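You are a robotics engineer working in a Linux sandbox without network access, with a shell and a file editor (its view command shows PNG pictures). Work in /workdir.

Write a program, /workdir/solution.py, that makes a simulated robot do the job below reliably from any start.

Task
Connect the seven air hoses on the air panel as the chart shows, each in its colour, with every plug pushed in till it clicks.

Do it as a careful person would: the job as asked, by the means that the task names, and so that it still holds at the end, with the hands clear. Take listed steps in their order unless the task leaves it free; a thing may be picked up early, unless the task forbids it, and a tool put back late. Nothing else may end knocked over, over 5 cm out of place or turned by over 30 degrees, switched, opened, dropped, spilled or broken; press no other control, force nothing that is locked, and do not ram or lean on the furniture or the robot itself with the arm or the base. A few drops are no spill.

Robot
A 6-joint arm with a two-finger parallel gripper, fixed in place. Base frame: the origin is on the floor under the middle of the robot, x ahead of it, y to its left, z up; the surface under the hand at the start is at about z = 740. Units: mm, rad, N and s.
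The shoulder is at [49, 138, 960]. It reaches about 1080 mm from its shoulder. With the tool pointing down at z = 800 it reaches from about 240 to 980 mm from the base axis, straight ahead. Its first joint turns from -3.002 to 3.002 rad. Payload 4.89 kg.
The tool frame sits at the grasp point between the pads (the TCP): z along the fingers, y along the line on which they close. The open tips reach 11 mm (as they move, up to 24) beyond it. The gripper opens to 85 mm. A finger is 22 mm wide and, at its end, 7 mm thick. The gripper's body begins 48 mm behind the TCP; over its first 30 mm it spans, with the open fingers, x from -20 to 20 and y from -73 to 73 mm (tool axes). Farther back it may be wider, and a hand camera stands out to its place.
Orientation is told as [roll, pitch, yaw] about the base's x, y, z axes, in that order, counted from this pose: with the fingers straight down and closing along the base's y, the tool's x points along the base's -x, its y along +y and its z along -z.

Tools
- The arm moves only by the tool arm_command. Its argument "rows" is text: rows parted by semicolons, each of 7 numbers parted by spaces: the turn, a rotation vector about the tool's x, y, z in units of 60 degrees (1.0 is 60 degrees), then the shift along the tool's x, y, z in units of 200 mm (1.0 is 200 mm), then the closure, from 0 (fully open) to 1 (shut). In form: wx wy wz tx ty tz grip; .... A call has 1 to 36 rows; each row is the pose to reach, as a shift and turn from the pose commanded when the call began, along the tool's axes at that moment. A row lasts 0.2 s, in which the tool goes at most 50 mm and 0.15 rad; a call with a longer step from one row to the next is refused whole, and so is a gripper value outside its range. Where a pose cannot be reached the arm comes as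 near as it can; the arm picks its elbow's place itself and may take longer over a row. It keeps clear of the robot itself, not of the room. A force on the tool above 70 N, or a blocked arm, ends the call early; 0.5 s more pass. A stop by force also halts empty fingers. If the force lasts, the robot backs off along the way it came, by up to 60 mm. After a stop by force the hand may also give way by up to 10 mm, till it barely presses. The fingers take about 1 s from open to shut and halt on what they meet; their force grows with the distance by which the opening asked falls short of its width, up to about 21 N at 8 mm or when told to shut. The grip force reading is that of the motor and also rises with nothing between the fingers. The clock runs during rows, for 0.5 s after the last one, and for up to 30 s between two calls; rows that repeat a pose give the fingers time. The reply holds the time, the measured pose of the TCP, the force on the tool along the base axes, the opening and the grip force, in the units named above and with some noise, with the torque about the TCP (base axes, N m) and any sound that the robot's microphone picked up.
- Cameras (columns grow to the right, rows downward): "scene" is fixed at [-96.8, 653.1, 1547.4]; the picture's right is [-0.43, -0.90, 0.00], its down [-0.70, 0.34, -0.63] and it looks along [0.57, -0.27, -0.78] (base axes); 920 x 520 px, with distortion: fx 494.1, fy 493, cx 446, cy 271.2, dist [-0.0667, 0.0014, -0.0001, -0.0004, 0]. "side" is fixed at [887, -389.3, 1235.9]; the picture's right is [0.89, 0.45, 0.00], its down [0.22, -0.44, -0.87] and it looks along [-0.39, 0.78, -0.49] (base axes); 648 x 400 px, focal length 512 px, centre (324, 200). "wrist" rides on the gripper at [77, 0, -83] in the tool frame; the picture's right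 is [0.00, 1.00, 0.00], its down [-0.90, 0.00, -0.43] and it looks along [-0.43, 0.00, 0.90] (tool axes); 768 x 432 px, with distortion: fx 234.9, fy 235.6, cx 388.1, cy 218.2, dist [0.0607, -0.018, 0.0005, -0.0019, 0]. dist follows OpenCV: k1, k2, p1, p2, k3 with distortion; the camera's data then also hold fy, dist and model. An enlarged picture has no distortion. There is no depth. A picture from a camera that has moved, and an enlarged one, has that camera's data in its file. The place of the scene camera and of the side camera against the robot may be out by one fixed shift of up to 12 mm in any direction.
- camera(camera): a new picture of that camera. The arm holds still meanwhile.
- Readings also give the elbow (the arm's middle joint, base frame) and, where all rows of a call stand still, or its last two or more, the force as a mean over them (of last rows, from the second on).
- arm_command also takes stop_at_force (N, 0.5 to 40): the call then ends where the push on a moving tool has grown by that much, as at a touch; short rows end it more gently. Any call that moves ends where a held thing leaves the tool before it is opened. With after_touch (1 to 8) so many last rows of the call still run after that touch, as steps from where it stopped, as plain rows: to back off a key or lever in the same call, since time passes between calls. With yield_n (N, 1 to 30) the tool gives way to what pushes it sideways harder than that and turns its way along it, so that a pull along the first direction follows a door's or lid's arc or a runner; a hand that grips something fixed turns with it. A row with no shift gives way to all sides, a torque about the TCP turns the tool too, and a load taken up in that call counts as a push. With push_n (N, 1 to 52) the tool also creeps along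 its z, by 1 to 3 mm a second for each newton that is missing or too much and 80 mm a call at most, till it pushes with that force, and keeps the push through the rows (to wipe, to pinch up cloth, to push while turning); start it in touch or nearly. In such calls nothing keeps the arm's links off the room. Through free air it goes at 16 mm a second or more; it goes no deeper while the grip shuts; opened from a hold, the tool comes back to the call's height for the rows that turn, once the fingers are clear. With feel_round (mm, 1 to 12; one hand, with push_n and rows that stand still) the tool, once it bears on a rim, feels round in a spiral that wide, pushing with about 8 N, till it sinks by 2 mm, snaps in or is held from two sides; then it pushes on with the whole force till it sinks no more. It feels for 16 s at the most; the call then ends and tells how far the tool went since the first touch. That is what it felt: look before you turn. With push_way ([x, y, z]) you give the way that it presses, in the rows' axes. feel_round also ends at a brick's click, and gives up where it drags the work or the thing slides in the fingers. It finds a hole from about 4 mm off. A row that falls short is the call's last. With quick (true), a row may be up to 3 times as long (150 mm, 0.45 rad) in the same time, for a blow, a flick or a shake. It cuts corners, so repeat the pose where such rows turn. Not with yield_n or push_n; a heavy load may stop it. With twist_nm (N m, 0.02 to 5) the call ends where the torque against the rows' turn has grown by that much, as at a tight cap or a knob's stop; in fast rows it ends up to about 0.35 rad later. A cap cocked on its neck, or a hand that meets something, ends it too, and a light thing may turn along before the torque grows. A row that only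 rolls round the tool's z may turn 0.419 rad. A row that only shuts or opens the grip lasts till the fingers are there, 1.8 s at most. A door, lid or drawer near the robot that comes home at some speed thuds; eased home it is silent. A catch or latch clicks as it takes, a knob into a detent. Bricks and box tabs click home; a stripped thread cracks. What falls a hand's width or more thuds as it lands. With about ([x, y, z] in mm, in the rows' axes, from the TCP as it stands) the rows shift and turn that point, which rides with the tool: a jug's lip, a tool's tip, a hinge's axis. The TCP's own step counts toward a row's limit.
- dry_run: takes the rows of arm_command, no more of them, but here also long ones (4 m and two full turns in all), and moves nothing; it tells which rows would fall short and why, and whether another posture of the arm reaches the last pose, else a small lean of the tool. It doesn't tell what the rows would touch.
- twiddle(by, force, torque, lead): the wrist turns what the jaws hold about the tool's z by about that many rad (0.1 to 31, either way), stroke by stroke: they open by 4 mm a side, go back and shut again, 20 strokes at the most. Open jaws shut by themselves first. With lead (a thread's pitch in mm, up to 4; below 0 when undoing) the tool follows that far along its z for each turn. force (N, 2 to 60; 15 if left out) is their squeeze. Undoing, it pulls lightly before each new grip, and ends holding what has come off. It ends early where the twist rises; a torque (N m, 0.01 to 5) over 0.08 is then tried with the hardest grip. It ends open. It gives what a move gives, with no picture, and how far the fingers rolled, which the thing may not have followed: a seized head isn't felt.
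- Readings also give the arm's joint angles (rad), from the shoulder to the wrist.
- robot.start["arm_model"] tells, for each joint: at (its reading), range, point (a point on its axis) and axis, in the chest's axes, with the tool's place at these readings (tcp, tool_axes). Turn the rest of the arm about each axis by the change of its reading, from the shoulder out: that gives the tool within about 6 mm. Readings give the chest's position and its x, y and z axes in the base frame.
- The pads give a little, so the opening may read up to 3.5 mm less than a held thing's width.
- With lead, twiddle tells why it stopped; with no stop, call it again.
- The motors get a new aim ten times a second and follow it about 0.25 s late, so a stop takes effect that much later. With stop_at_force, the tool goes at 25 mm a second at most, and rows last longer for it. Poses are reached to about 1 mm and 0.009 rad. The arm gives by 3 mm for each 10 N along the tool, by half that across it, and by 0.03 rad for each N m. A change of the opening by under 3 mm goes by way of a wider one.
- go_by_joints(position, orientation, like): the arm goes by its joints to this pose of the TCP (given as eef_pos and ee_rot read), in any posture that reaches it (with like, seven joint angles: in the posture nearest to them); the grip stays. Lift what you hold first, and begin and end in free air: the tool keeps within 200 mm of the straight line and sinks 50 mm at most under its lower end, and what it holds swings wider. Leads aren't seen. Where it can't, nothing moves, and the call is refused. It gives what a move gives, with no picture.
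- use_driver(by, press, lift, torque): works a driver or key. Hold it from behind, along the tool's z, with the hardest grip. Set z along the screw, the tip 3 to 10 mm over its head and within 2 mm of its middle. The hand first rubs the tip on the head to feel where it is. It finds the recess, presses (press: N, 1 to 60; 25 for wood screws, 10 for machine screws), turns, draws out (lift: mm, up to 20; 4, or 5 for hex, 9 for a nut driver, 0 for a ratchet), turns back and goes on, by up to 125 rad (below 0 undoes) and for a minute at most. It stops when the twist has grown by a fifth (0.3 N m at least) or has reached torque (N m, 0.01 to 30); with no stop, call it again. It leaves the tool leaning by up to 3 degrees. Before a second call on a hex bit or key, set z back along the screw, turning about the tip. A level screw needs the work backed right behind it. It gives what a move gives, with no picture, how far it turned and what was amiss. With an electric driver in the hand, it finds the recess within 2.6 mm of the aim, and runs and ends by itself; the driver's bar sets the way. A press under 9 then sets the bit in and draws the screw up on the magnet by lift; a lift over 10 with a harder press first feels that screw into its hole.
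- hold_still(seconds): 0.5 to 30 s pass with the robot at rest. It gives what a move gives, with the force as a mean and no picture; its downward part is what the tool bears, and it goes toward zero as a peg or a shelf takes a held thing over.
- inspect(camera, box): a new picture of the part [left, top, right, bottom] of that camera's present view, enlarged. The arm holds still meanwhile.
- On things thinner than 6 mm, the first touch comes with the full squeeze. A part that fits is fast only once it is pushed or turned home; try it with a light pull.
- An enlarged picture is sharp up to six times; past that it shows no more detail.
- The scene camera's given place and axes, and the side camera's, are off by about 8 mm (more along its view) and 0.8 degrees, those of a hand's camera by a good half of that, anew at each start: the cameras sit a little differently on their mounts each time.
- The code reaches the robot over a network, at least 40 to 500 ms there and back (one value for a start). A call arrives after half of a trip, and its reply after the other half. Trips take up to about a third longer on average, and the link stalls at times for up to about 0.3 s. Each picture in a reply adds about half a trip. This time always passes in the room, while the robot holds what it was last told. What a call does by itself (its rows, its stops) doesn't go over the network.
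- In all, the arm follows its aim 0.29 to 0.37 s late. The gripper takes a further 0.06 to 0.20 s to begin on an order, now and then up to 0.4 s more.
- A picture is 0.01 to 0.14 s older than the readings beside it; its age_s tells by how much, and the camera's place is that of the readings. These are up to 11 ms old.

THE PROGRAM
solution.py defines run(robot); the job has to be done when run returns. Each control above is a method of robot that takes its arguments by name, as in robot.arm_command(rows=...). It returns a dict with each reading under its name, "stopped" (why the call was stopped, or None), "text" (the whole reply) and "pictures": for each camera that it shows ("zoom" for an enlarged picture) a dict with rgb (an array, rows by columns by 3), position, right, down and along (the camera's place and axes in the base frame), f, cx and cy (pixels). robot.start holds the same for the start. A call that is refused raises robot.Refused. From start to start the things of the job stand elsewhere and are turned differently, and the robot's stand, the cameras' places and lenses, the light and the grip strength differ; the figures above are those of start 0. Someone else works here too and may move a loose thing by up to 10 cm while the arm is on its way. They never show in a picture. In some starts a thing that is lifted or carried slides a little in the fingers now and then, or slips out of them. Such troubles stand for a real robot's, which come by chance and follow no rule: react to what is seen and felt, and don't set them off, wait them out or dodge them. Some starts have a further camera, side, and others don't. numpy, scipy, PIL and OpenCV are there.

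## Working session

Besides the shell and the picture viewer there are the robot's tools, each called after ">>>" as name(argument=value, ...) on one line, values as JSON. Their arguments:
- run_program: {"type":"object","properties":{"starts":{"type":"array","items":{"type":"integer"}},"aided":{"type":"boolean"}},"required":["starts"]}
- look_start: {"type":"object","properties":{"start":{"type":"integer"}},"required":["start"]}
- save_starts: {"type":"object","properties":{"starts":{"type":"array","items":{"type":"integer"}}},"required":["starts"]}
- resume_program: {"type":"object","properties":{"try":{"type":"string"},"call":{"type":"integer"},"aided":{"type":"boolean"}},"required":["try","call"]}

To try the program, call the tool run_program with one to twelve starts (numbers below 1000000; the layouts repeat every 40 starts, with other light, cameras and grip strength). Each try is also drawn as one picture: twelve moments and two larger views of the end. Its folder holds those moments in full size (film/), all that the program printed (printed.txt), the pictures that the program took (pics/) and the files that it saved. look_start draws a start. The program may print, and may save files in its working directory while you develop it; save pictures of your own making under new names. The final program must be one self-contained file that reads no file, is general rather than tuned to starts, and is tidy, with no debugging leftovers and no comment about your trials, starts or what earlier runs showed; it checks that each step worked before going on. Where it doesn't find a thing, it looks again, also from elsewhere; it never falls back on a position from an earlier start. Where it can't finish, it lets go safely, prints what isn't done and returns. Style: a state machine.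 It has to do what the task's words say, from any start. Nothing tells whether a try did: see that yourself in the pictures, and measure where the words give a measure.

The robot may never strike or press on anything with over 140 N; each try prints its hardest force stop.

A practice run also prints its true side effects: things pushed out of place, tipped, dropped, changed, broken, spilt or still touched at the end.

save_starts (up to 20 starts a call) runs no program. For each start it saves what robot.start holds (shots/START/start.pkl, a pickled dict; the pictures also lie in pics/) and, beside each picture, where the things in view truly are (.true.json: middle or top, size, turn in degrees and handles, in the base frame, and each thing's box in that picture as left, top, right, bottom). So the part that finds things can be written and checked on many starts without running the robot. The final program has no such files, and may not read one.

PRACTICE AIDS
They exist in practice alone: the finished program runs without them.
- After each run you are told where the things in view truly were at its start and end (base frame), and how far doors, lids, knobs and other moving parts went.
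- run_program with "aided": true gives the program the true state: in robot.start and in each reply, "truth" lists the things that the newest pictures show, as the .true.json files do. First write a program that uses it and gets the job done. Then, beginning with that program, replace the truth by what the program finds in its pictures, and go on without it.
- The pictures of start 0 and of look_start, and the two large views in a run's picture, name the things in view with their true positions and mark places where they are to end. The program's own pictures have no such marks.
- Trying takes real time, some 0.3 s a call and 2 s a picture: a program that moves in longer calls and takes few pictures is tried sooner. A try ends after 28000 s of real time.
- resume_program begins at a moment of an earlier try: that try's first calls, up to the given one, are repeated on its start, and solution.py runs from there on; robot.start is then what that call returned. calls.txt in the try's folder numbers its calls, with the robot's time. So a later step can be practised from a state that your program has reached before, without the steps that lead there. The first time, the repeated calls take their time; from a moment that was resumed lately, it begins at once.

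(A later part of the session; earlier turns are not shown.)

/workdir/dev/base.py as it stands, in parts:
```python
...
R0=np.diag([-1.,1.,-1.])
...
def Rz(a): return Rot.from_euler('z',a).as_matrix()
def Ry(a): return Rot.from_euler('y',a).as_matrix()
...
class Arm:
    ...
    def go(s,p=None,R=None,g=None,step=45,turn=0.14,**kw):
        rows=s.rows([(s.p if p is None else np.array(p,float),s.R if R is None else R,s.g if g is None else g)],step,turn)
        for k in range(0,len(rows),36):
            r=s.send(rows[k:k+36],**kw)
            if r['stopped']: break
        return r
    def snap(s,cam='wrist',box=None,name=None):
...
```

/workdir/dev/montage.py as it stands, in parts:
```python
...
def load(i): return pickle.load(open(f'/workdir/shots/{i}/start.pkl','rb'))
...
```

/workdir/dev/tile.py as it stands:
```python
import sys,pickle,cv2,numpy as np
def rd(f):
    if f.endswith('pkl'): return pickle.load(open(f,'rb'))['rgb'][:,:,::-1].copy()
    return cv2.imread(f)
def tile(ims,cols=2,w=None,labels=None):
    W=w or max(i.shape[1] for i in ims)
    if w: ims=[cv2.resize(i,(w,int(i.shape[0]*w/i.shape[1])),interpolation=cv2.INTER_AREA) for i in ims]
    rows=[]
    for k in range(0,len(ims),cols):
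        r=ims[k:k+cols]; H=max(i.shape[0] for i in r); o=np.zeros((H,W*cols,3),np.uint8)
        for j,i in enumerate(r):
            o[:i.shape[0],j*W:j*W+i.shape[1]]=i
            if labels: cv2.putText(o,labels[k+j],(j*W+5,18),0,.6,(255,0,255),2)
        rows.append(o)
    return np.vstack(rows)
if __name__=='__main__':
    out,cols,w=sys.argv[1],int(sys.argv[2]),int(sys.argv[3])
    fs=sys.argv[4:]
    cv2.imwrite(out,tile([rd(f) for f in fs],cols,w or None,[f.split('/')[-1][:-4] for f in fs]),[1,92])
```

View /workdir/view/a.jpg

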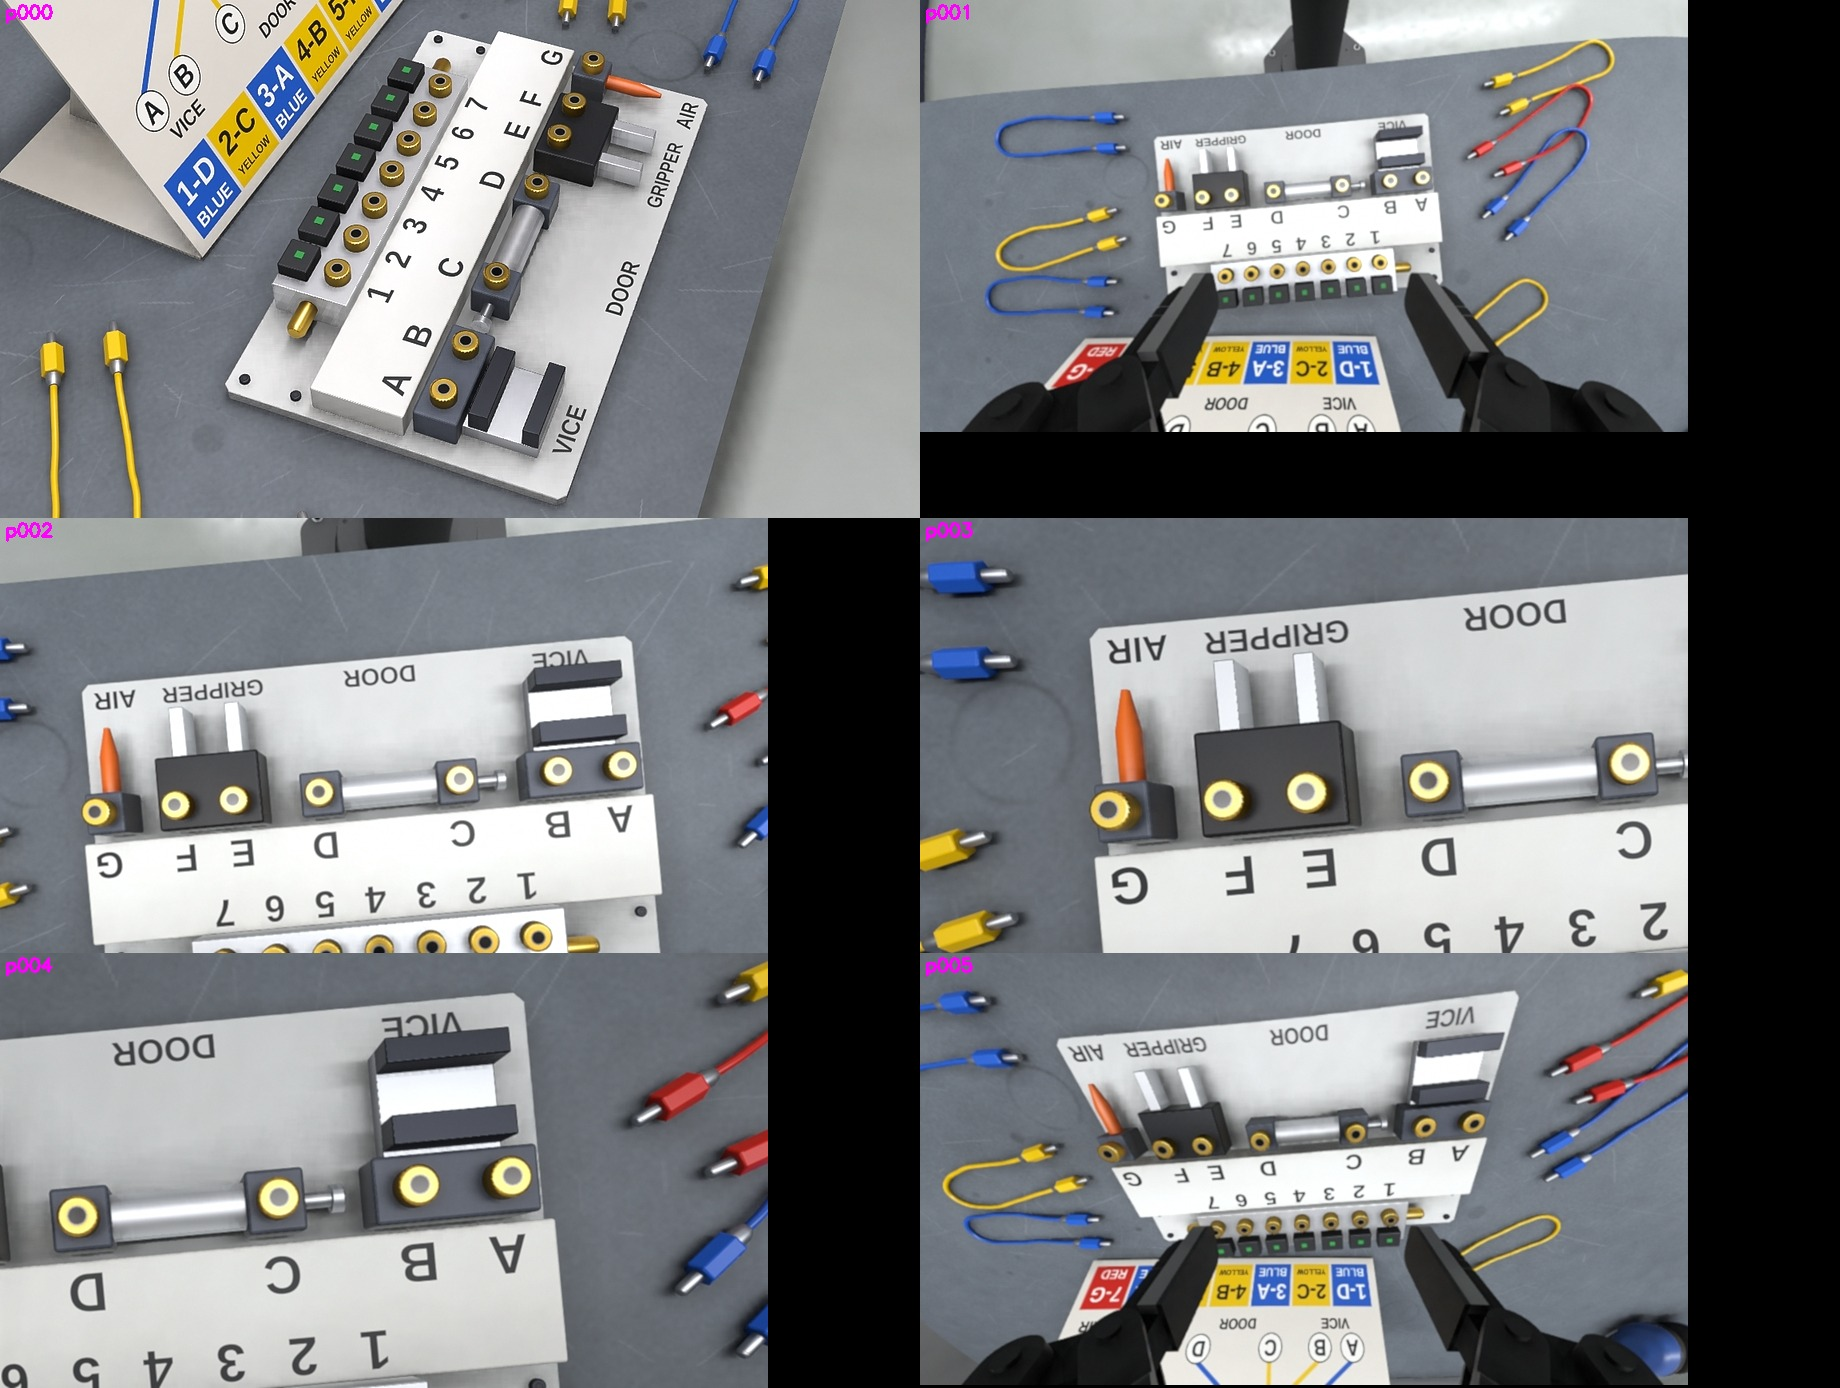

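View /workdir/view/b.jpg

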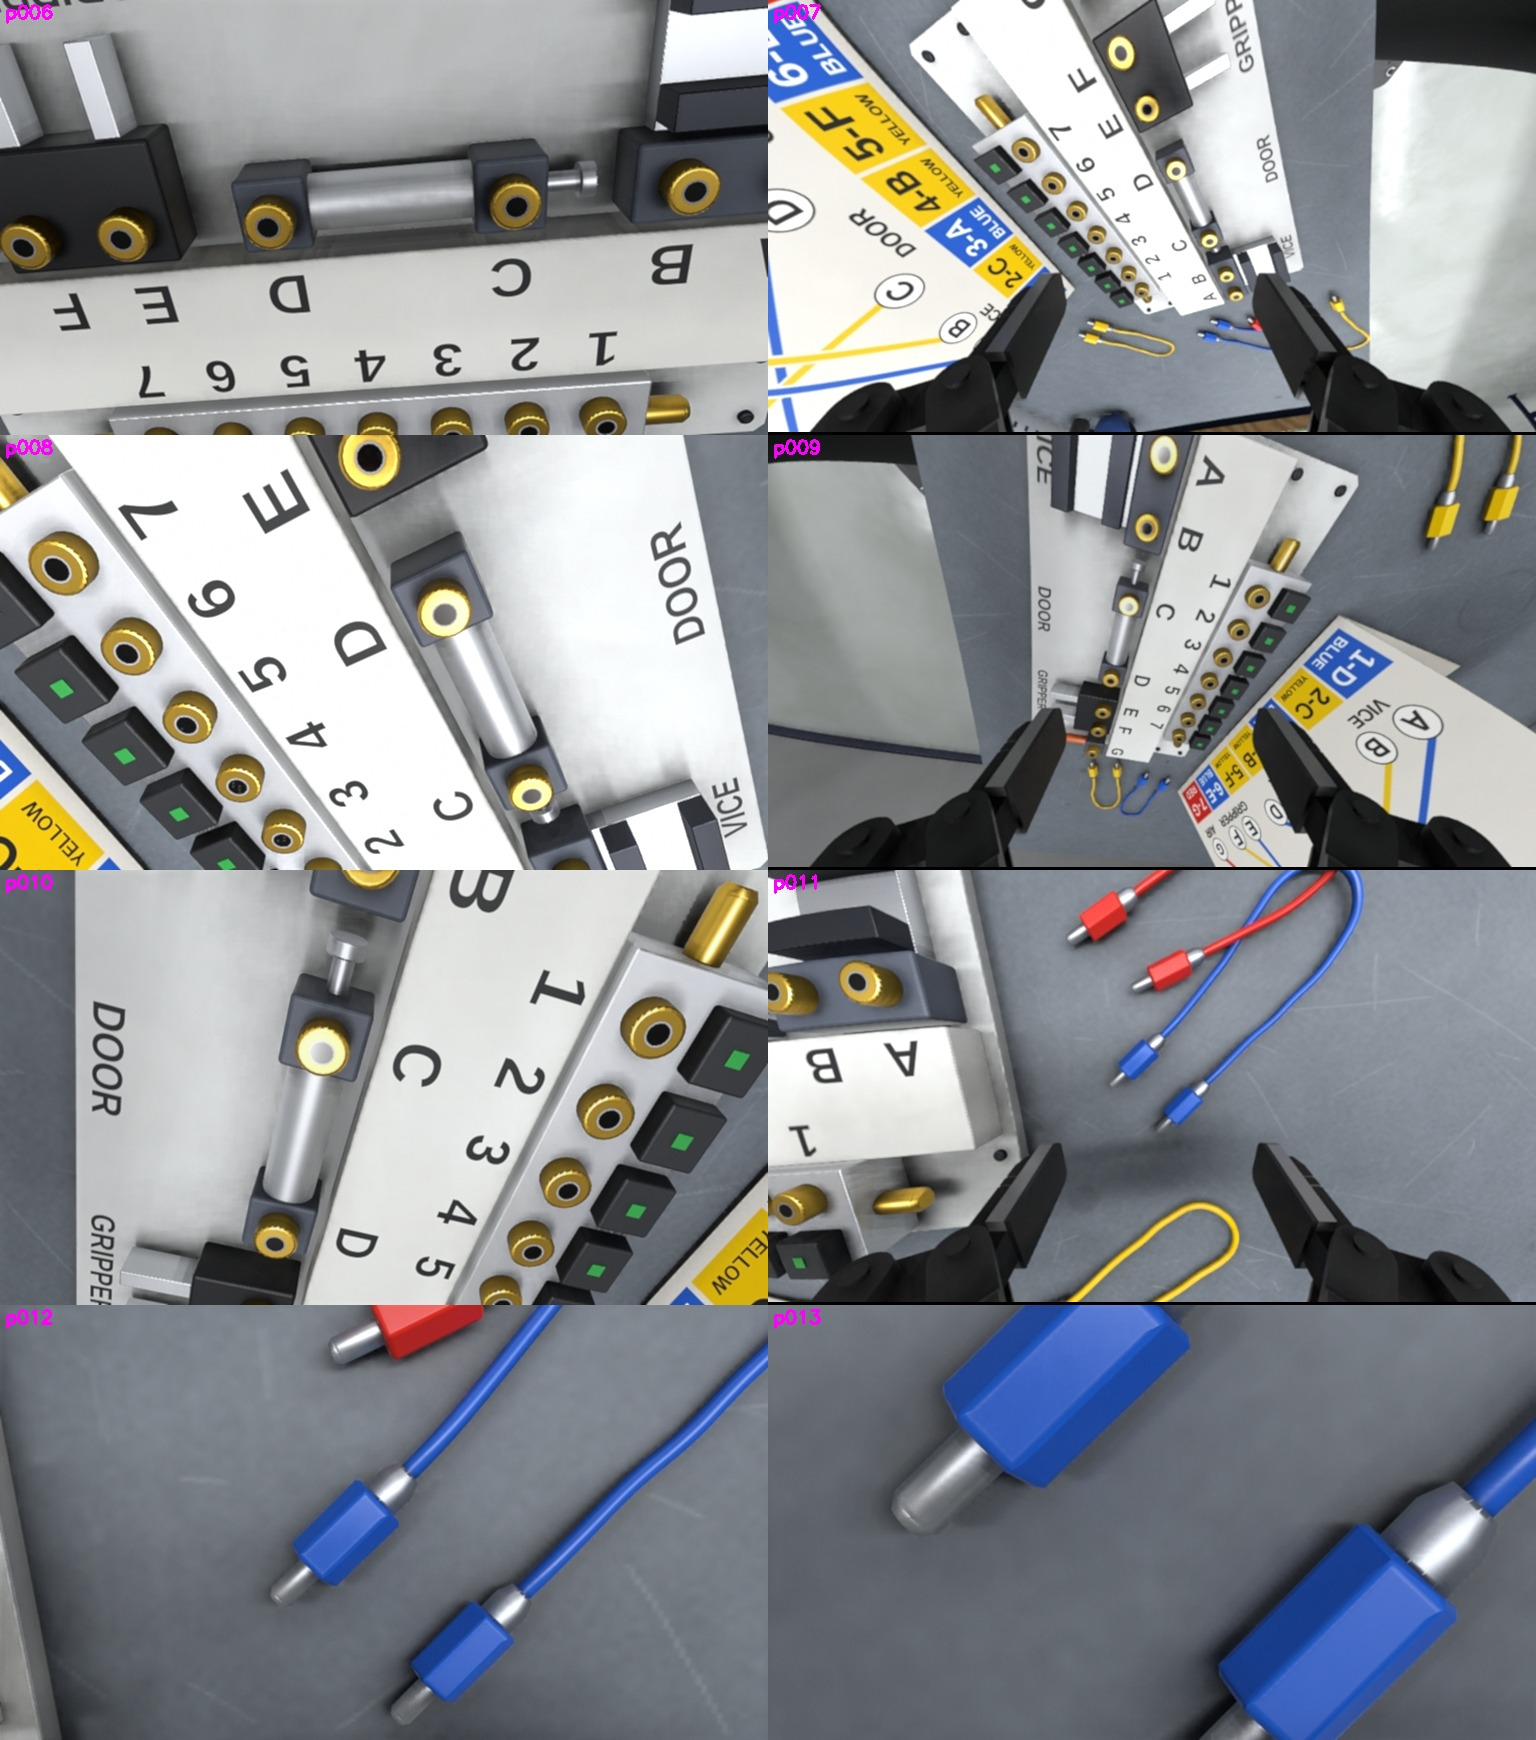

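```bash
cd /workdir; cat > dev/tri0.py <<'E'
import pickle,cv2,numpy as np
from scipy.optimize import least_squares
from scipy.spatial.transform import Rotation as Rot
np.set_printoptions(suppress=True,precision=2,linewidth=160)
def holes(p):
    im=p['rgb'].astype(np.float32); y=(np.minimum(im[...,0],im[...,1]*1.2)-im[...,2])/(im[...,0]+25)
    s=3; y=cv2.resize(y,None,fx=s,fy=s,interpolation=cv2.INTER_CUBIC)
    n,l,st,c=cv2.connectedComponentsWithStats((y<0.22).astype(np.uint8),connectivity=4)
    out=[]
    for i in range(1,n):
        w,h,a=st[i,2:]
        if 60<a<15000 and a>0.68*w*h and .6<w/h<1.6: out.append([*( (c[i]+.5)/s-.5), np.sqrt(a/np.pi)/s])
    return np.array(out)
def cam(p,e=None):
    Rc=np.array([p['right'],p['down'],p['along']]).T; pos=np.array(p['position'])
    if e is not None: pos=pos+Rc@e[:3]; Rc=Rc@Rot.from_rotvec(e[3:]/100).as_matrix()
    return pos,Rc
def proj(p,X,e=None):
    pos,Rc=cam(p,e); d=(X-pos)@Rc; x=d[...,0]/d[...,2];y=d[...,1]/d[...,2]
    k=p.get('dist',[0]*5); r=x*x+y*y; g=1+k[0]*r+k[1]*r*r
    return np.stack([p['f']*(x*g+2*k[2]*x*y+k[3]*(r+2*x*x))+p['cx'],p.get('fy',p['f'])*(y*g+k[2]*(r+2*y*y)+2*k[3]*x*y)+p['cy']],-1)
P=[pickle.load(open(f'runs/004_start0/p{i:03d}.pkl','rb')) for i in range(1,12)]
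uv=np.array([(460,262),(434,264),(408,266),(383,269),(358,271),(332,273),(306,275),(502,178),(470,181),(422,185),(354,190),(311,195),(282,198),(242,201)],float)
uv2=np.array([(1390,1219),(1361,1220),(1331,1222),(1302,1223),(1272,1225),(1244,1227),(1217,1229),(1474,1123),(1425,1128),(1355,1134),(1260,1141),(1202,1147),(1164,1150),(1110,1153)],float)-[920,953]
X=np.array([least_squares(lambda x:np.r_[proj(P[0],x)-a,proj(P[4],x)-b],[500,380,780.]).x for a,b in zip(uv,uv2)])
print(X)
H=[holes(p) for p in P]; e=np.zeros(6)
for it in range(4):
    obs=[]
    for i,p in enumerate(P):
        q=proj(p,X,e)
        for j in range(14):
            if len(H[i])==0: continue
            d=np.linalg.norm(H[i][:,:2]-q[j],axis=1);k=d.argmin()
            dist=np.linalg.norm(X[j]-p['position'])
            if d[k]*dist/p['f']<(8 if it<1 else 2.5): obs.append((i,j,H[i][k],dist/p['f']))
    def res(v):
        return np.concatenate([(proj(P[i],v[6:].reshape(-1,3)[j],v[:6])-h[:2])*s for i,j,h,s in obs]+[v[:3]/50,v[3:6]/5])
    r=least_squares(res,np.r_[e,X.ravel()],loss='soft_l1',f_scale=.3); e=r.x[:6];X=r.x[6:].reshape(-1,3)
    print(len(obs),e,np.median(abs(r.fun)))
print(X)
u=X[6]-X[0];u[2]=0;u/=np.linalg.norm(u);v=np.cross([0,0,1],u)
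print(np.degrees(np.arctan2(u[1],u[0])));print(np.c_[(X-X[3])@u,(X-X[3])@v,X[:,2]])
print(np.median([h[2]*s for i,j,h,s in obs]))
pickle.dump((X,e),open('dev/X0.pkl','wb'))
E
python3 dev/tri0.py
```

```text
[[483.18 493.22 790.79]
 [507.49 469.03 789.36]
 [532.6  443.41 789.89]
 [558.63 419.89 786.32]
 [583.31 393.96 787.27]
 [607.35 368.8  788.02]
 [630.94 344.44 788.4 ]
 [356.08 466.26 783.69]
 [388.03 435.11 783.79]
 [435.43 387.34 784.13]
 [501.67 319.14 785.49]
 [544.68 278.45 785.47]
 [573.03 251.02 784.17]
 [610.46 212.32 783.78]]
60 [-1.2  -3.15 12.66 -0.08 -0.16 -0.11] 0.13954573194695358
56 [-1.21 -3.16 12.67 -0.08 -0.16 -0.11] 0.1394269045803146
56 [-1.21 -3.16 12.67 -0.08 -0.16 -0.11] 0.1394295908950477
56 [-1.21 -3.16 12.67 -0.08 -0.16 -0.11] 0.1394295908950477
[[     483.12      486.73      788.92]
 [     507.41      462.8       788.41]
 [     531.28      438.93      789.01]
 [     555.5       415.37      788.71]
 [     579.57      391.09      788.71]
 [ 4762161.83  9946580.22 16742316.99]
 [13429978.67  2011518.49 -1307618.39]
 [     360.27      459.12      781.06]
 [     391.71      428.75      784.64]
 [     436.74      383.74      784.58]
 [     501.78      318.94      785.3 ]
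 [     541.74      279.68      784.7 ]
 [     568.38      252.83      784.5 ]
 [     571.45      267.        883.16]]
8.516609475996107
[[     -61.02       81.29      788.92]
 [     -40.54       54.03      788.41]
 [     -20.47       26.89      789.01]
 [       0.          0.        788.71]
 [      20.21      -27.57      788.71]
 [ 6182088.3   9131312.85 16742316.99]
 [13579173.11       81.29 -1307618.39]
 [    -186.6        72.19      781.06]
 [    -160.         37.49      784.64]
 [    -122.13      -13.69      784.58]
 [     -67.41      -87.41      785.3 ]
 [     -33.7      -132.15      784.7 ]
 [     -11.33     -162.65      784.5 ]
 [      -6.2      -149.1       883.16]]
4.650788909878011
```

```bash
cd /workdir; python3 - <<'E'
import re
s=open('dev/tri0.py').read()
s=s[:s.index('H=[holes')]+'''
H=[holes(p) for p in P]; e=np.zeros(6)
X0=X.copy()
for it in range(6):
    obs=[]
    for i,p in enumerate(P):
        q=proj(p,X,e)
        for j in range(14):
            if len(H[i])==0: continue
            d=np.linalg.norm(H[i][:,:2]-q[j],axis=1);k=d.argmin()
            dist=np.linalg.norm(X[j]-p['position'])
            if d[k]*dist/p['f']<[12,10,6,4,2,1.5][it]: obs.append((i,j,H[i][k],dist/p['f']))
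    def res(v):
        Y=v[6:].reshape(-1,3)
        return np.concatenate([(proj(P[i],Y[j],v[:6])-h[:2])*s for i,j,h,s in obs]+[v[:3]/50,v[3:6]/5,(Y[:7,2]-Y[:7,2].mean())*.3,(Y[7:,2]-Y[7:,2].mean())*.1,(Y-X0).ravel()/300,np.diff(Y[:7],2,axis=0).ravel()])
    r=least_squares(res,np.r_[e,X.ravel()],loss='soft_l1',f_scale=.3); e=r.x[:6];X=r.x[6:].reshape(-1,3)
    print(len(obs),e,np.median(abs(r.fun)),np.bincount([o[1] for o in obs]),np.bincount([o[0] for o in obs]))
print(X)
u=X[6]-X[0];u[2]=0;u/=np.linalg.norm(u);v=np.cross([0,0,1],u)
print(np.degrees(np.arctan2(u[1],u[0])));print(np.c_[(X-X[3])@u,(X-X[3])@v,X[:,2]])
print(np.median([h[2]*s for i,j,h,s in obs]))
pickle.dump((X,e),open('dev/X0.pkl','wb'))
'''
open('dev/tri0.py','w').write(s)
E
python3 dev/tri0.py | tail -n 36; cat runs/004_start0/pics/005_zoom.json
```

```text
60 [-1.24 -3.21 12.85 -0.09 -0.14 -0.08] 0.05982773497391069 [4 4 4 4 3 2 2 3 5 8 7 6 5 3] [ 2 10  5  4  6  6  7  8  6  6]
63 [-1.19 -4.23 12.48 -0.39 -0.15 -0.1 ] 0.06818546129729917 [5 4 4 4 3 2 2 4 6 8 7 6 5 3] [ 2 10  5  4  6  6  7  8  6  6  3]
63 [-1.19 -4.21 12.46 -0.39 -0.15 -0.1 ] 0.06864969774930883 [5 4 4 4 3 2 2 4 6 8 7 6 5 3] [ 2 10  5  4  6  6  7  8  6  6  3]
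63 [-1.19 -4.21 12.46 -0.39 -0.15 -0.1 ] 0.06864711648786476 [5 4 4 4 3 2 2 4 6 8 7 6 5 3] [ 2 10  5  4  6  6  7  8  6  6  3]
62 [-1.25 -3.14 11.73 -0.08 -0.15  0.07] 0.055558462756026786 [5 4 4 4 3 2 2 3 6 8 7 6 5 3] [ 2 10  5  4  6  6  7  8  5  6  3]
61 [-1.18 -3.25 11.73 -0.13 -0.16  0.04] 0.05742135782838536 [5 4 4 4 3 2 2 3 6 8 6 6 5 3] [ 2 10  5  4  6  6  7  7  5  6  3]
[[483.21 487.1  789.11]
 [507.39 463.07 788.97]
 [531.57 439.15 788.94]
 [555.74 415.23 788.87]
 [579.87 391.12 788.76]
 [603.9  367.05 788.67]
 [627.87 343.   788.6 ]
 [361.75 458.74 784.99]
 [391.41 429.24 784.33]
 [436.54 383.9  784.62]
 [501.74 318.87 785.43]
 [541.76 279.31 784.62]
 [568.48 252.32 784.33]
 [604.99 215.42 784.74]]
-44.889235184924864
[[-102.1    -0.27  789.11]
 [ -68.01   -0.23  788.97]
 [ -34.     -0.11  788.94]
 [   0.      0.    788.87]
 [  34.11   -0.05  788.76]
 [  68.13   -0.15  788.67]
 [ 102.08   -0.27  788.6 ]
 [-168.14 -106.08  784.99]
 [-126.31 -106.04  784.33]
 [ -62.33 -106.32  784.62]
 [  29.75 -106.37  785.43]
 [  86.02 -106.16  784.62]
 [ 124.   -106.43  784.33]
 [ 175.91 -106.8   784.74]]
4.803016615829157
{"position": [500.4, 380.7, 1109.9], "right": [-0.6414, 0.7673, -0.0006], "down": [0.7673, 0.6414, 0.001], "along": [0.0012, 0.0002, -1.0], "f": 690.8, "cx": 610.3, "cy": 341.9, "age_s": 0.099}
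```

```bash
cd /workdir; cat >> dev/base.py <<'E'
EZ=np.array([0,0,1.])
def unit(v): v=np.array(v,float); return v/np.linalg.norm(v)
def frame(z,x):
    z=unit(z); x=unit(x-z*(x@z)); return np.array([x,np.cross(z,x),z]).T
def project(p,X):
    d=(np.asarray(X,float)-p['position']); z=d@p['along']; x=d@p['right']/z; y=d@p['down']/z
    k=p.get('dist',[0]*5); r=x*x+y*y; g=1+k[0]*r+k[1]*r*r
    return np.stack([p['f']*x*g+p['cx'],p.get('fy',p['f'])*y*g+p['cy']],-1)
def zoom_at(a,cam,X,size,name=None):
    p=a.r.start['pictures'][cam]
    c=project(p,X); h=size/2*p['f']/np.linalg.norm(X-p['position']); H,W=p['rgb'].shape[:2]; w=h*W/H
    return a.snap(cam,[int(max(0,c[0]-w)),int(max(0,c[1]-h)),int(min(W,c[0]+w)),int(min(H,c[1]+h))],name)
U=np.array([np.cos(np.radians(-44.89)),np.sin(np.radians(-44.89)),0]); V=np.cross(EZ,U)
O=np.array([555.65,415.1,0])
SOCK={str(i+1):O+U*34*(i-3)+EZ*788.8 for i in range(7)}
SOCK.update({k:O+U*u-V*106.1+EZ*784.6 for k,u in zip('ABCDEFG',[-168,-126,-62,30,86,124,176])})
E
cat dev/base.py > solution.py; cat >> solution.py <<'E'
def run(robot):
    a=Arm(robot)
    n=unit([22,-4,0]); c=np.array([515,648,747.])-n*2.5
    t=np.radians(45)
    R=frame(-EZ*np.cos(t)+n*np.sin(t),EZ)
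    g=1-34/85
    D=13
    tcp=c-R[:,2]*D+EZ*9
    r=a.go(tcp+EZ*150,R,g); print(r['text'])
    r=a.go(tcp-R[:,2]*25+EZ*10)
    a.snap(); a.snap(box=(290,200,490,400))
    r=a.go(tcp-EZ*10,stop_at_force=4,step=5); print(r['text'])
    a.go(a.p+EZ*3.5)
    r=a.go(g=1); r=a.go(g=1);print(r['text'])
    a.snap(); a.snap(box=(290,200,490,400)); zoom_at(a,'scene',c,160); 
    a.go(a.p+EZ*100)
    a.snap(); zoom_at(a,'scene',c+EZ*50,300); zoom_at(a,'side',c+EZ*50,300)
    R2=Rot.from_rotvec(np.cross(EZ,n)*np.pi/2).as_matrix()@R
    r=a.go(a.p+EZ*60-V*100,R2); print(r['text'])
    a.snap(); a.snap(box=(290,200,490,400)); zoom_at(a,'scene',a.p-EZ*50,400); zoom_at(a,'side',a.p-EZ*50,400)
    r=a.go(a.p+EZ*130); print(robot.hold_still(seconds=1)['text'])
    a.snap(); zoom_at(a,'scene',a.p-EZ*100,500); zoom_at(a,'side',a.p-EZ*100,500)
E
```

```text
(no output)
```

>>> run_program(starts=[0])

```text
start 0: the program ran to its end; ended at 23 s after 25 calls; force stops 0; side effects: ap yellow hose4 a is still touched; picture: runs/005_start0/film.png
truly, at the start (base frame, mm): blue air hose middle [221.0, 602.0, 745.0]; blue hose plug middle [314.0, 576.0, 747.0], turned -99.0 degrees; blue hose plug middle [319.0, 619.0, 747.0], turned 160.0 degrees; yellow air hose middle [780.0, 110.0, 744.0]; yellow hose plug middle [689.0, 144.0, 747.0], turned 125.0 degrees; yellow hose plug middle [713.0, 182.0, 747.0], turned 129.0 degrees; blue air hose middle [657.0, 7.0, 744.0]; blue hose plug middle [576.0, 63.0, 747.0], turned 137.0 degrees; blue hose plug middle [608.0, 93.0, 747.0], turned 134.0 degrees; yellow air hose middle [96.0, 529.0, 744.0]; yellow hose plug middle [173.0, 463.0, 747.0], turned 165.0 degrees; yellow hose plug middle [188.0, 504.0, 747.0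], turned 140.0 degrees; yellow air hose middle [425.0, 688.0, 744.0]; yellow hose plug middle [515.0, 648.0, 747.0], turned 177.0 degrees; yellow hose plug middle [524.0, 691.0, 747.0], turned 162.0 degrees; blue air hose middle [841.0, 145.0, 744.0]
truly, at the end (base frame, mm): blue air hose middle [221.0, 602.0, 745.0]; blue hose plug middle [314.0, 576.0, 747.0], turned -99.0 degrees; blue hose plug middle [319.0, 619.0, 747.0], turned 160.0 degrees; yellow air hose middle [780.0, 110.0, 744.0]; yellow hose plug middle [689.0, 144.0, 747.0], turned 125.0 degrees; yellow hose plug middle [713.0, 182.0, 747.0], turned 129.0 degrees; blue air hose middle [657.0, 7.0, 744.0]; blue hose plug middle [576.0, 63.0, 747.0], turned 137.0 degrees; blue hose plug middle [608.0, 93.0, 747.0], turned 134.0 degrees; yellow air hose middle [96.0, 529.0, 744.0]; yellow hose plug middle [173.0, 463.0, 747.0], turned 165.0 degrees; yellow hose plug middle [188.0, 504.0, 747.0], turned 140.0 degrees; yellow air hose middle [359.0, 600.0, 967.0]; yellow hose plug middle [409.0, 583.0, 1043.0], turned -10.0 degrees; yellow hose plug middle [355.0, 606.0, 798.0], turned 101.0 degrees; blue air hose middle [841.0, 145.0, 744.0]
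 of its own
snap p007 side [278, 67, 487, 197] (400, 648, 3) f 1576.7 144.0 409.2 real 1.3 ['stopped', 'text', '3.08 times; it has an f, cx and cy of its own', 'pictures'] 3.08 times; it has an f, cx and cy of its own
cmd 12 real 5.6 clock 18.9 err [1.4 0.2 1.3] [ 0.003 -0.002 -0.003] F [0.1, -0.2, -0.2] gap 15.8 None []
clock: 18.9
eef_pos: [430.2, 579.9, 928.9]
ee_rot: [-0.005, -0.784, 2.962]
wrist_force: [0.1, -0.2, -0.2]
torque: [-0.04, -0.01, 0.0]
finger_gap: 15.8
finger_force: 21.0
joint angles: [0.62, 0.773, 0.0, 1.075, 1.244, 1.037, -2.512]
elbow: [297.6, 177.9, 1263.9]
joints allow a turn about the tool's z of: [5.585, -0.524]
chest position: [0.2, 0.1, 960.1]
chest axes: [[1.0, -0.0001, 0.0], [0.0001, 1.0, 0.0], [0.0, 0.0, 1.0]]
snap p008 wrist None (432, 768, 3) f 234.9 388.1 218.2 real 3.4 ['stopped', 'text', 'taken', 'pictures'] taken
snap p009 wrist (290, 200, 490, 400) (435, 768, 3) f 526.5 379.3 40.6 real 3.4 ['stopped', 'text', '2.24 times; it has an f, cx and cy of its own', 'pictures'] 2.24 times; it has an f, cx and cy of its own
snap p010 scene [146, 173, 556, 405] (518, 920, 3) f 1067.5 674.2 218.6 real 2.1 ['stopped', 'text', '2.16 times; it has an f, cx and cy of its own', 'pictures'] 2.16 times; it has an f, cx and cy of its own
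snap p011 side [190, 11, 484, 192] (400, 648, 3) f 1129.4 295.3 417.1 real 1.7 ['stopped', 'text', '2.20 times; it has an f, cx and cy of its own', 'pictures'] 2.20 times; it has an f, cx and cy of its own
cmd 3 real 2.5 clock 21.0 err [ 0.8 -0.4  1.6] [ 0.003 -0.002 -0.003] F [1.0, -0.2, 0.5] gap 15.8 None []
clock: 22.7
eef_pos: [429.6, 579.2, 1059.3]
ee_rot: [-0.005, -0.783, 2.963]
wrist_force: [0.6, -0.3, 0.6]
mean force: [-0.13, 0.01, -0.36]
torque: [-0.02, -0.04, 0.0]
finger_gap: 15.8
finger_force: 20.9
joint angles: [0.62, 0.724, 0.0, 0.824, 0.942, 1.037, -2.512]
elbow: [284.2, 168.4, 1278.1]
chest position: [0.2, 0.1, 960.1]
chest axes: [[1.0, 0.0, 0.0], [0.0, 1.0, 0.0], [0.0, 0.0, 1.0]]
snap p012 wrist None (432, 768, 3) f 234.9 388.1 218.2 real 1.9 ['stopped', 'text', 'taken', 'pictures'] taken
snap p013 scene [68, 103, 619, 414] (518, 920, 3) f 780.1 635.0 280.1 real 1.8 ['stopped', 'text', '1.58 times; it has an f, cx and cy of its own', 'pictures'] 1.58 times; it has an f, cx and cy of its own
snap p014 side [150, 0, 525, 180] (400, 648, 3) f 885.5 300.7 345.6 real 1.1 ['stopped', 'text', '1.73 times; it has an f, cx and cy of its own', 'pictures'] 1.73 times; it has an f, cx and cy of its own
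```

```bash
cd /workdir/runs/005_start0; grep -E "^cmd|^eef" printed.txt; python3 ../../dev/tile.py ../../view/a.jpg 3 600 p00[1-9].pkl p01[0-4].pkl
```

```text
cmd 22 real 2.4 clock 5.2 err [-1.4  1.3 -0.5] [-0.005 -0.001  0.   ] F [0.7, -0.4, -0.1] gap 34.3 None []
eef_pos: [502.1, 651.4, 914.7]
cmd 3 real 1.7 clock 6.5 err [ 0.1  0.9 -1.2] [-0.002 -0.001  0.001] F [-0.4, 0.3, -1.2] gap 34.3 None []
cmd 9 real 1.3 clock 9.5 err [0. 0. 0.] [0. 0. 0.] F [0.2, 0.0, 0.7] gap 34.3 stopped in row 9: the force on the tool changed by as much as was asked; the commanded pose now lies on the row's line, as far along as the tool got []
eef_pos: [499.4, 650.5, 764.1]
cmd 1 real 0.6 clock 10.5 err [-0.1  0.1  0.4] [-0.001  0.002 -0.   ] F [0.6, -0.1, 0.1] gap 34.3 None []
cmd 1 real 2.0 clock 12.1 err [0.  0.1 0.5] [-0.001  0.002 -0.   ] F [0.0, -0.9, 0.5] gap 15.8 None []
cmd 1 real 0.7 clock 13.0 err [0.  0.1 0.5] [-0.001  0.002 -0.   ] F [0.7, -0.7, -0.6] gap 15.8 None []
eef_pos: [499.4, 650.6, 768.1]
cmd 3 real 1.5 clock 15.0 err [ 0.5 -0.2  1.3] [-0.001  0.002 -0.   ] F [-0.1, -0.2, 0.3] gap 15.8 None []
cmd 12 real 5.6 clock 18.9 err [1.4 0.2 1.3] [ 0.003 -0.002 -0.003] F [0.1, -0.2, -0.2] gap 15.8 None []
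eef_pos: [430.2, 579.9, 928.9]
cmd 3 real 2.5 clock 21.0 err [ 0.8 -0.4  1.6] [ 0.003 -0.002 -0.003] F [1.0, -0.2, 0.5] gap 15.8 None []
eef_pos: [429.6, 579.2, 1059.3]
```

View /workdir/view/a.jpg

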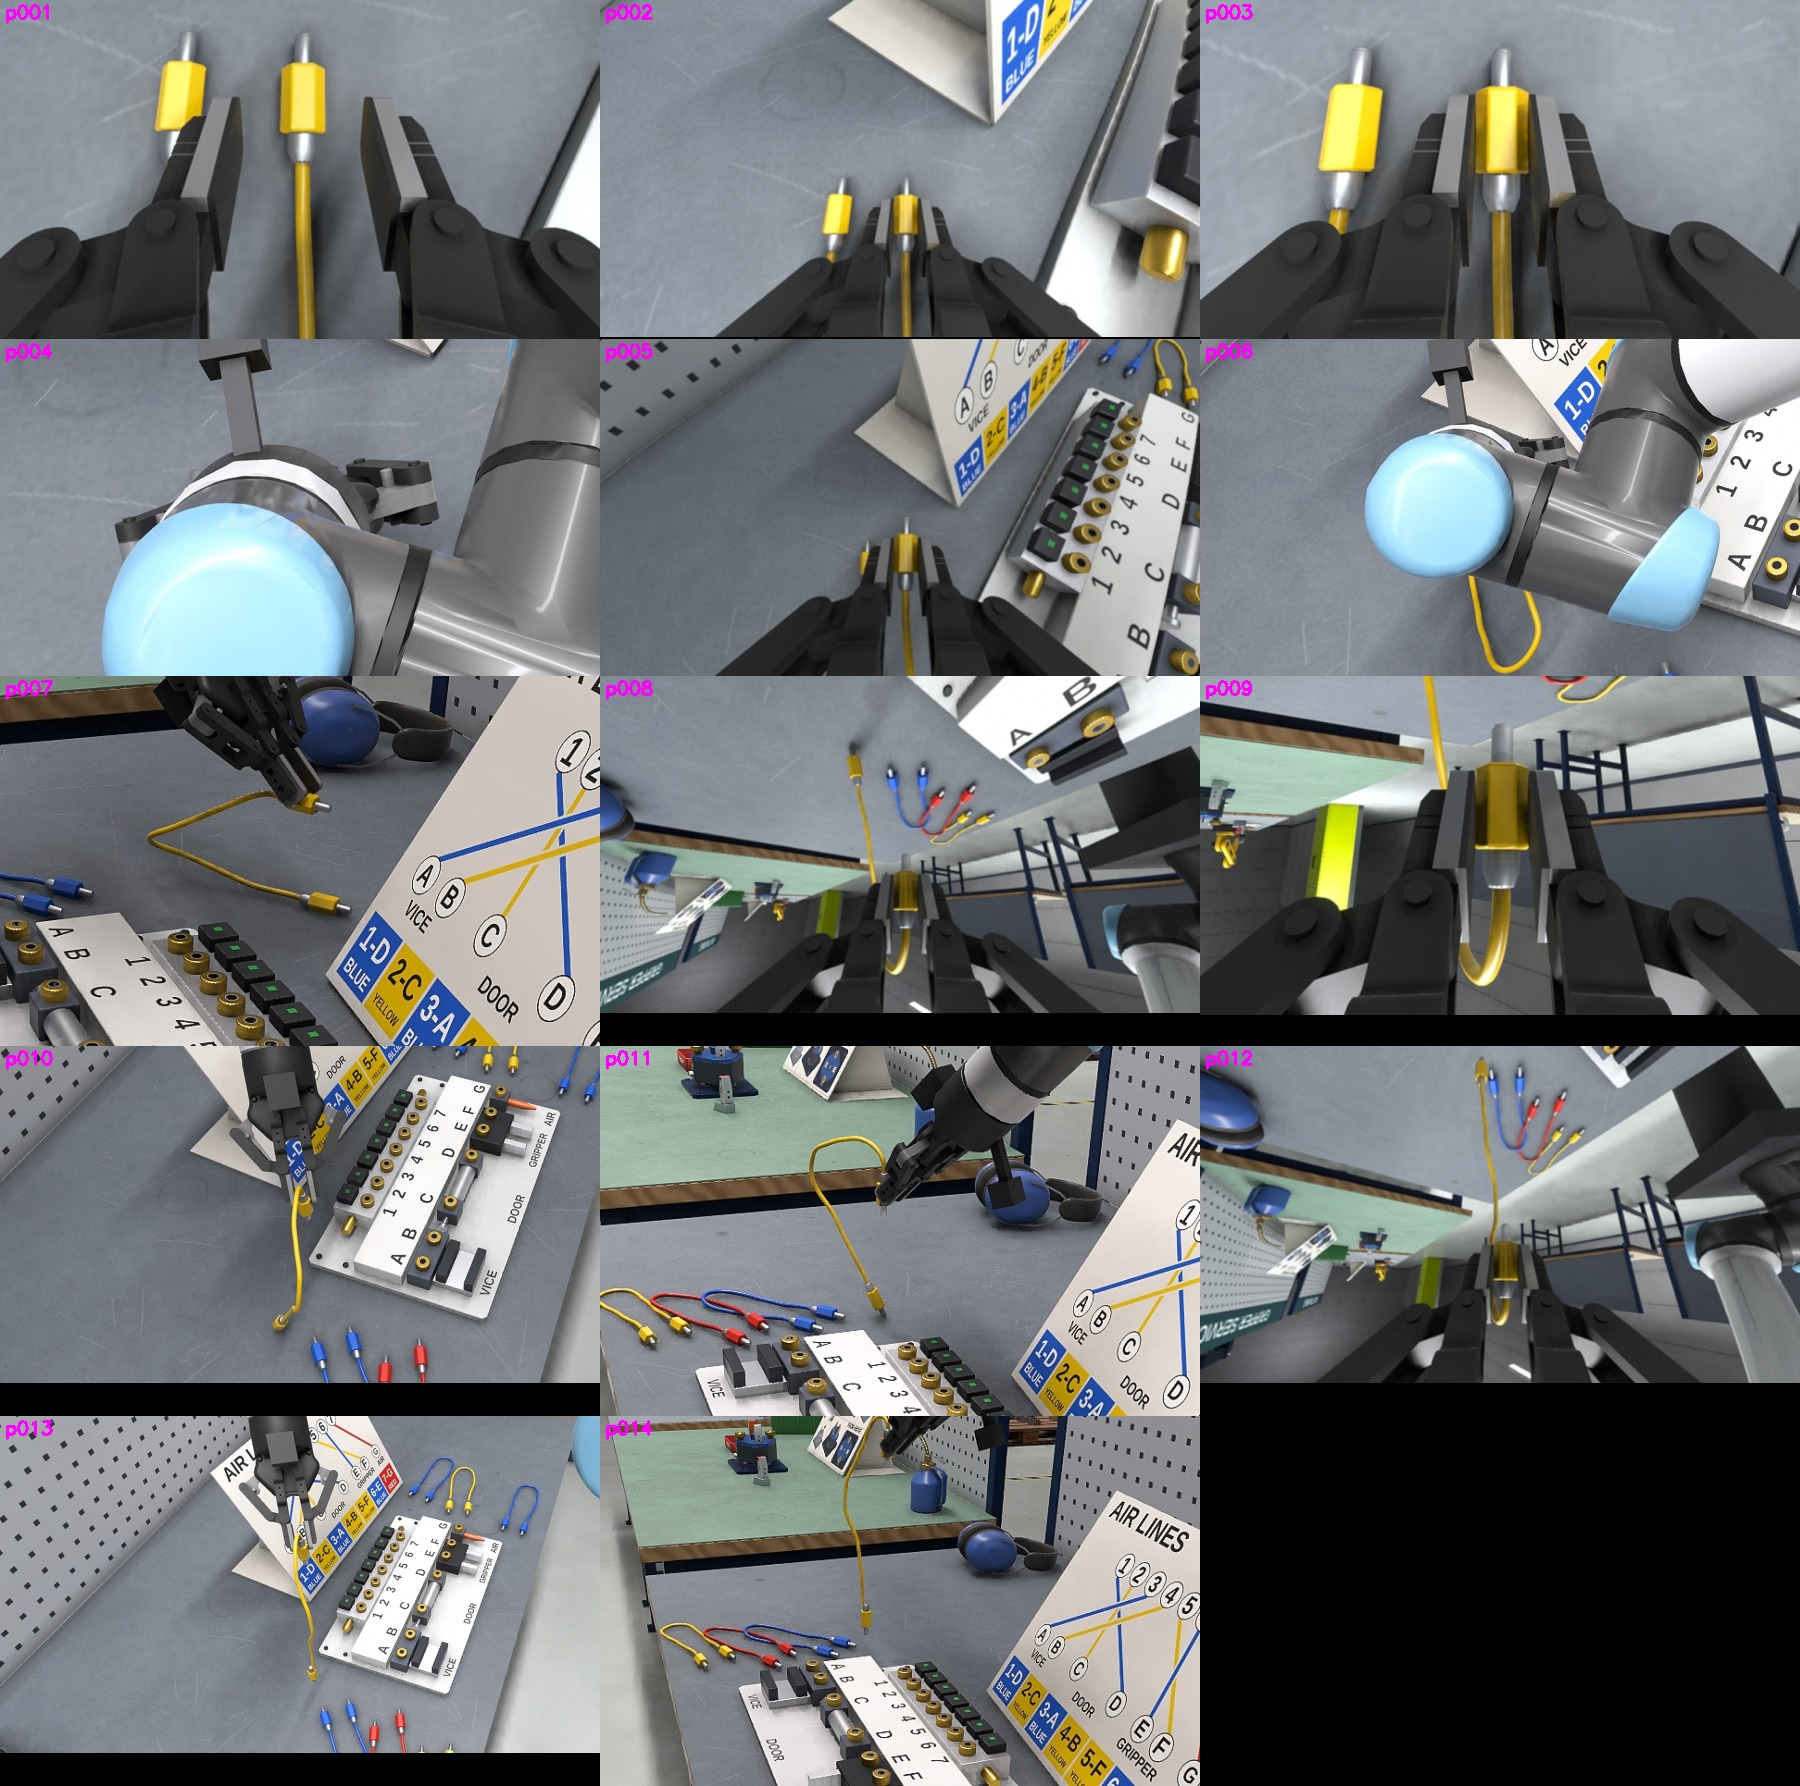

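```bash
cd /workdir; cat dev/base.py > solution.py; cat >> solution.py <<'E'
def run(robot):
    a=Arm(robot)
    sc=robot.start['pictures']['side']
    P=np.array([650,100,1000.])
    view=unit(P+EZ*80-sc['position'])
    z=unit(-EZ+view*(view@EZ))
    for x,g in ((np.cross(view,z),0.8),(view,0.8),(view,0.7)):
        R=frame(z,x if x[0]<0 else -x)
        a.go(P,R,g); r=a.go()
        a.snap('side',[170,0,500,205]);  zoom_at(a,'side',P-z*20,130); 
    def look(target,dist,yaw,tilt):
        R=Rz(yaw)@Ry(np.radians(25.4-tilt))@R0
        al=R@np.array([-.4284,0,.9036])
        cam=target-al*dist
        return cam-R@np.array([77,0,-83.]),R
    yaw=np.radians(45)
    C=O-V*60+EZ*780
    for t,d,y,tl in [(C+V*150+EZ*60,420,yaw,45),(C+V*50,400,yaw,10),(C,330,yaw+1.57,55),(C,330,yaw-1.57,55),(C-V*30,300,yaw,50)]:
        r=a.go(*look(t,d,y,tl),g=0); print(r['joint angles'])
        a.snap(); a.snap(box=(204,100,564,300))
E
```

```text
(no output)
```

>>> run_program(starts=[0])

```text
start 0: the program ran to its end; ended at 30 s after 27 calls; force stops 0; side effects: none; picture: runs/006_start0/film.png
truly, at the start (base frame, mm): blue air hose middle [221.0, 602.0, 745.0]; blue hose plug middle [314.0, 576.0, 747.0], turned -99.0 degrees; blue hose plug middle [319.0, 619.0, 747.0], turned 160.0 degrees; yellow air hose middle [780.0, 110.0, 744.0]; yellow hose plug middle [689.0, 144.0, 747.0], turned 125.0 degrees; yellow hose plug middle [713.0, 182.0, 747.0], turned 129.0 degrees; blue air hose middle [657.0, 7.0, 744.0]; blue hose plug middle [576.0, 63.0, 747.0], turned 137.0 degrees; blue hose plug middle [608.0, 93.0, 747.0], turned 134.0 degrees; yellow air hose middle [96.0, 529.0, 744.0]; yellow hose plug middle [173.0, 463.0, 747.0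], turned 165.0 degrees; yellow hose plug middle [188.0, 504.0, 747.0], turned 140.0 degrees; yellow air hose middle [425.0, 688.0, 744.0]; yellow hose plug middle [515.0, 648.0, 747.0], turned 177.0 degrees; yellow hose plug middle [524.0, 691.0, 747.0], turned 162.0 degrees; blue air hose middle [841.0, 145.0, 744.0]
truly, at the end (base frame, mm): blue air hose middle [221.0, 602.0, 745.0]; blue hose plug middle [314.0, 576.0, 747.0], turned -99.0 degrees; blue hose plug middle [319.0, 619.0, 747.0], turned 160.0 degrees; yellow air hose middle [780.0, 110.0, 744.0]; yellow hose plug middle [689.0, 144.0, 747.0], turned 125.0 degrees; yellow hose plug middle [713.0, 182.0, 747.0], turned 129.0 degrees; blue air hose middle [657.0, 7.0, 744.0]; blue hose plug middle [576.0, 63.0, 747.0], turned 137.0 degrees; blue hose plug middle [608.0, 93.0, 747.0], turned 134.0 degrees; yellow air hose middle [96.0, 529.0, 744.0]; yellow hose plug middle [173.0, 463.0, 747.0], turned 165.0 degrees; yellow hose plug middle [188.0, 504.0, 747.0], turned 140.0 degrees; yellow air hose middle [425.0, 688.0, 744.0]; yellow hose plug middle [515.0, 648.0, 747.0], turned 177.0 degrees; yellow hose plug middle [524.0, 691.0, 747.0], turned 162.0 degrees; blue air hose middle [841.0, 145.0, 744.0]
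eal 0.7 ['stopped', 'text', '3.54 times; it has an f, cx and cy of its own', 'pictures'] 3.54 times; it has an f, cx and cy of its own
cmd 14 real 1.8 clock 13.9 err [-1.3  1.1  0.3] [-0.003 -0.003  0.   ] F [-0.5, -0.4, -0.2] gap 85.1 None []
[0.37, -0.08, 0.0, 1.913, 2.149, 1.438, -0.394]
snap p006 wrist None (432, 768, 3) f 234.9 388.1 218.2 real 2.8 ['stopped', 'text', 'taken', 'pictures'] taken
snap p007 wrist (204, 100, 564, 300) (435, 768, 3) f 515.5 390.8 256.3 real 1.0 ['stopped', 'text', '2.19 times; it has an f, cx and cy of its own', 'pictures'] 2.19 times; it has an f, cx and cy of its own
cmd 5 real 0.8 clock 16.1 err [ 0.6 -0.7  0.1] [0.003 0.    0.   ] F [0.1, 0.4, 0.4] gap 85.1 None []
[0.503, 0.44, 0.0, 1.162, 1.346, 1.644, -0.274]
snap p008 wrist None (432, 768, 3) f 234.9 388.1 218.2 real 1.3 ['stopped', 'text', 'taken', 'pictures'] taken
snap p009 wrist (204, 100, 564, 300) (435, 768, 3) f 515.5 390.8 256.3 real 1.1 ['stopped', 'text', '2.19 times; it has an f, cx and cy of its own', 'pictures'] 2.19 times; it has an f, cx and cy of its own
cmd 13 real 1.5 clock 19.9 err [-0.8 -0.5 -0.6] [ 0.004  0.001 -0.003] F [0.0, 0.0, -0.7] gap 85.1 None []
[0.058, 0.504, 0.0, 1.464, 1.607, 1.189, -2.367]
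snap p010 wrist None (432, 768, 3) f 234.9 388.1 218.2 real 2.5 ['stopped', 'text', 'taken', 'pictures'] taken
snap p011 wrist (204, 100, 564, 300) (435, 768, 3) f 515.5 390.8 256.3 real 1.1 ['stopped', 'text', '2.19 times; it has an f, cx and cy of its own', 'pictures'] 2.19 times; it has an f, cx and cy of its own
cmd 23 real 2.3 clock 25.7 err [ 0.2 -0.4  0.3] [-0.004 -0.006  0.002] F [0.4, -1.1, 0.6] gap 85.1 None []
[0.939, 0.414, 0.0, 1.677, 2.007, 2.087, 1.744]
snap p012 wrist None (432, 768, 3) f 234.9 388.1 218.2 real 1.7 ['stopped', 'text', 'taken', 'pictures'] taken
snap p013 wrist (204, 100, 564, 300) (435, 768, 3) f 515.5 390.8 256.3 real 1.1 ['stopped', 'text', '2.19 times; it has an f, cx and cy of its own', 'pictures'] 2.19 times; it has an f, cx and cy of its own
cmd 12 real 1.7 clock 29.3 err [-1.1  0.   0.4] [ 0.009 -0.001  0.003] F [-0.4, -0.7, 0.2] gap 85.1 None []
[0.194, -0.19, 0.0, 2.499, 2.674, 1.328, -0.548]
snap p014 wrist None (432, 768, 3) f 234.9 388.1 218.2 real 1.3 ['stopped', 'text', 'taken', 'pictures'] taken
snap p015 wrist (204, 100, 564, 300) (435, 768, 3) f 515.5 390.8 256.3 real 1.0 ['stopped', 'text', '2.19 times; it has an f, cx and cy of its own', 'pictures'] 2.19 times; it has an f, cx and cy of its own
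```

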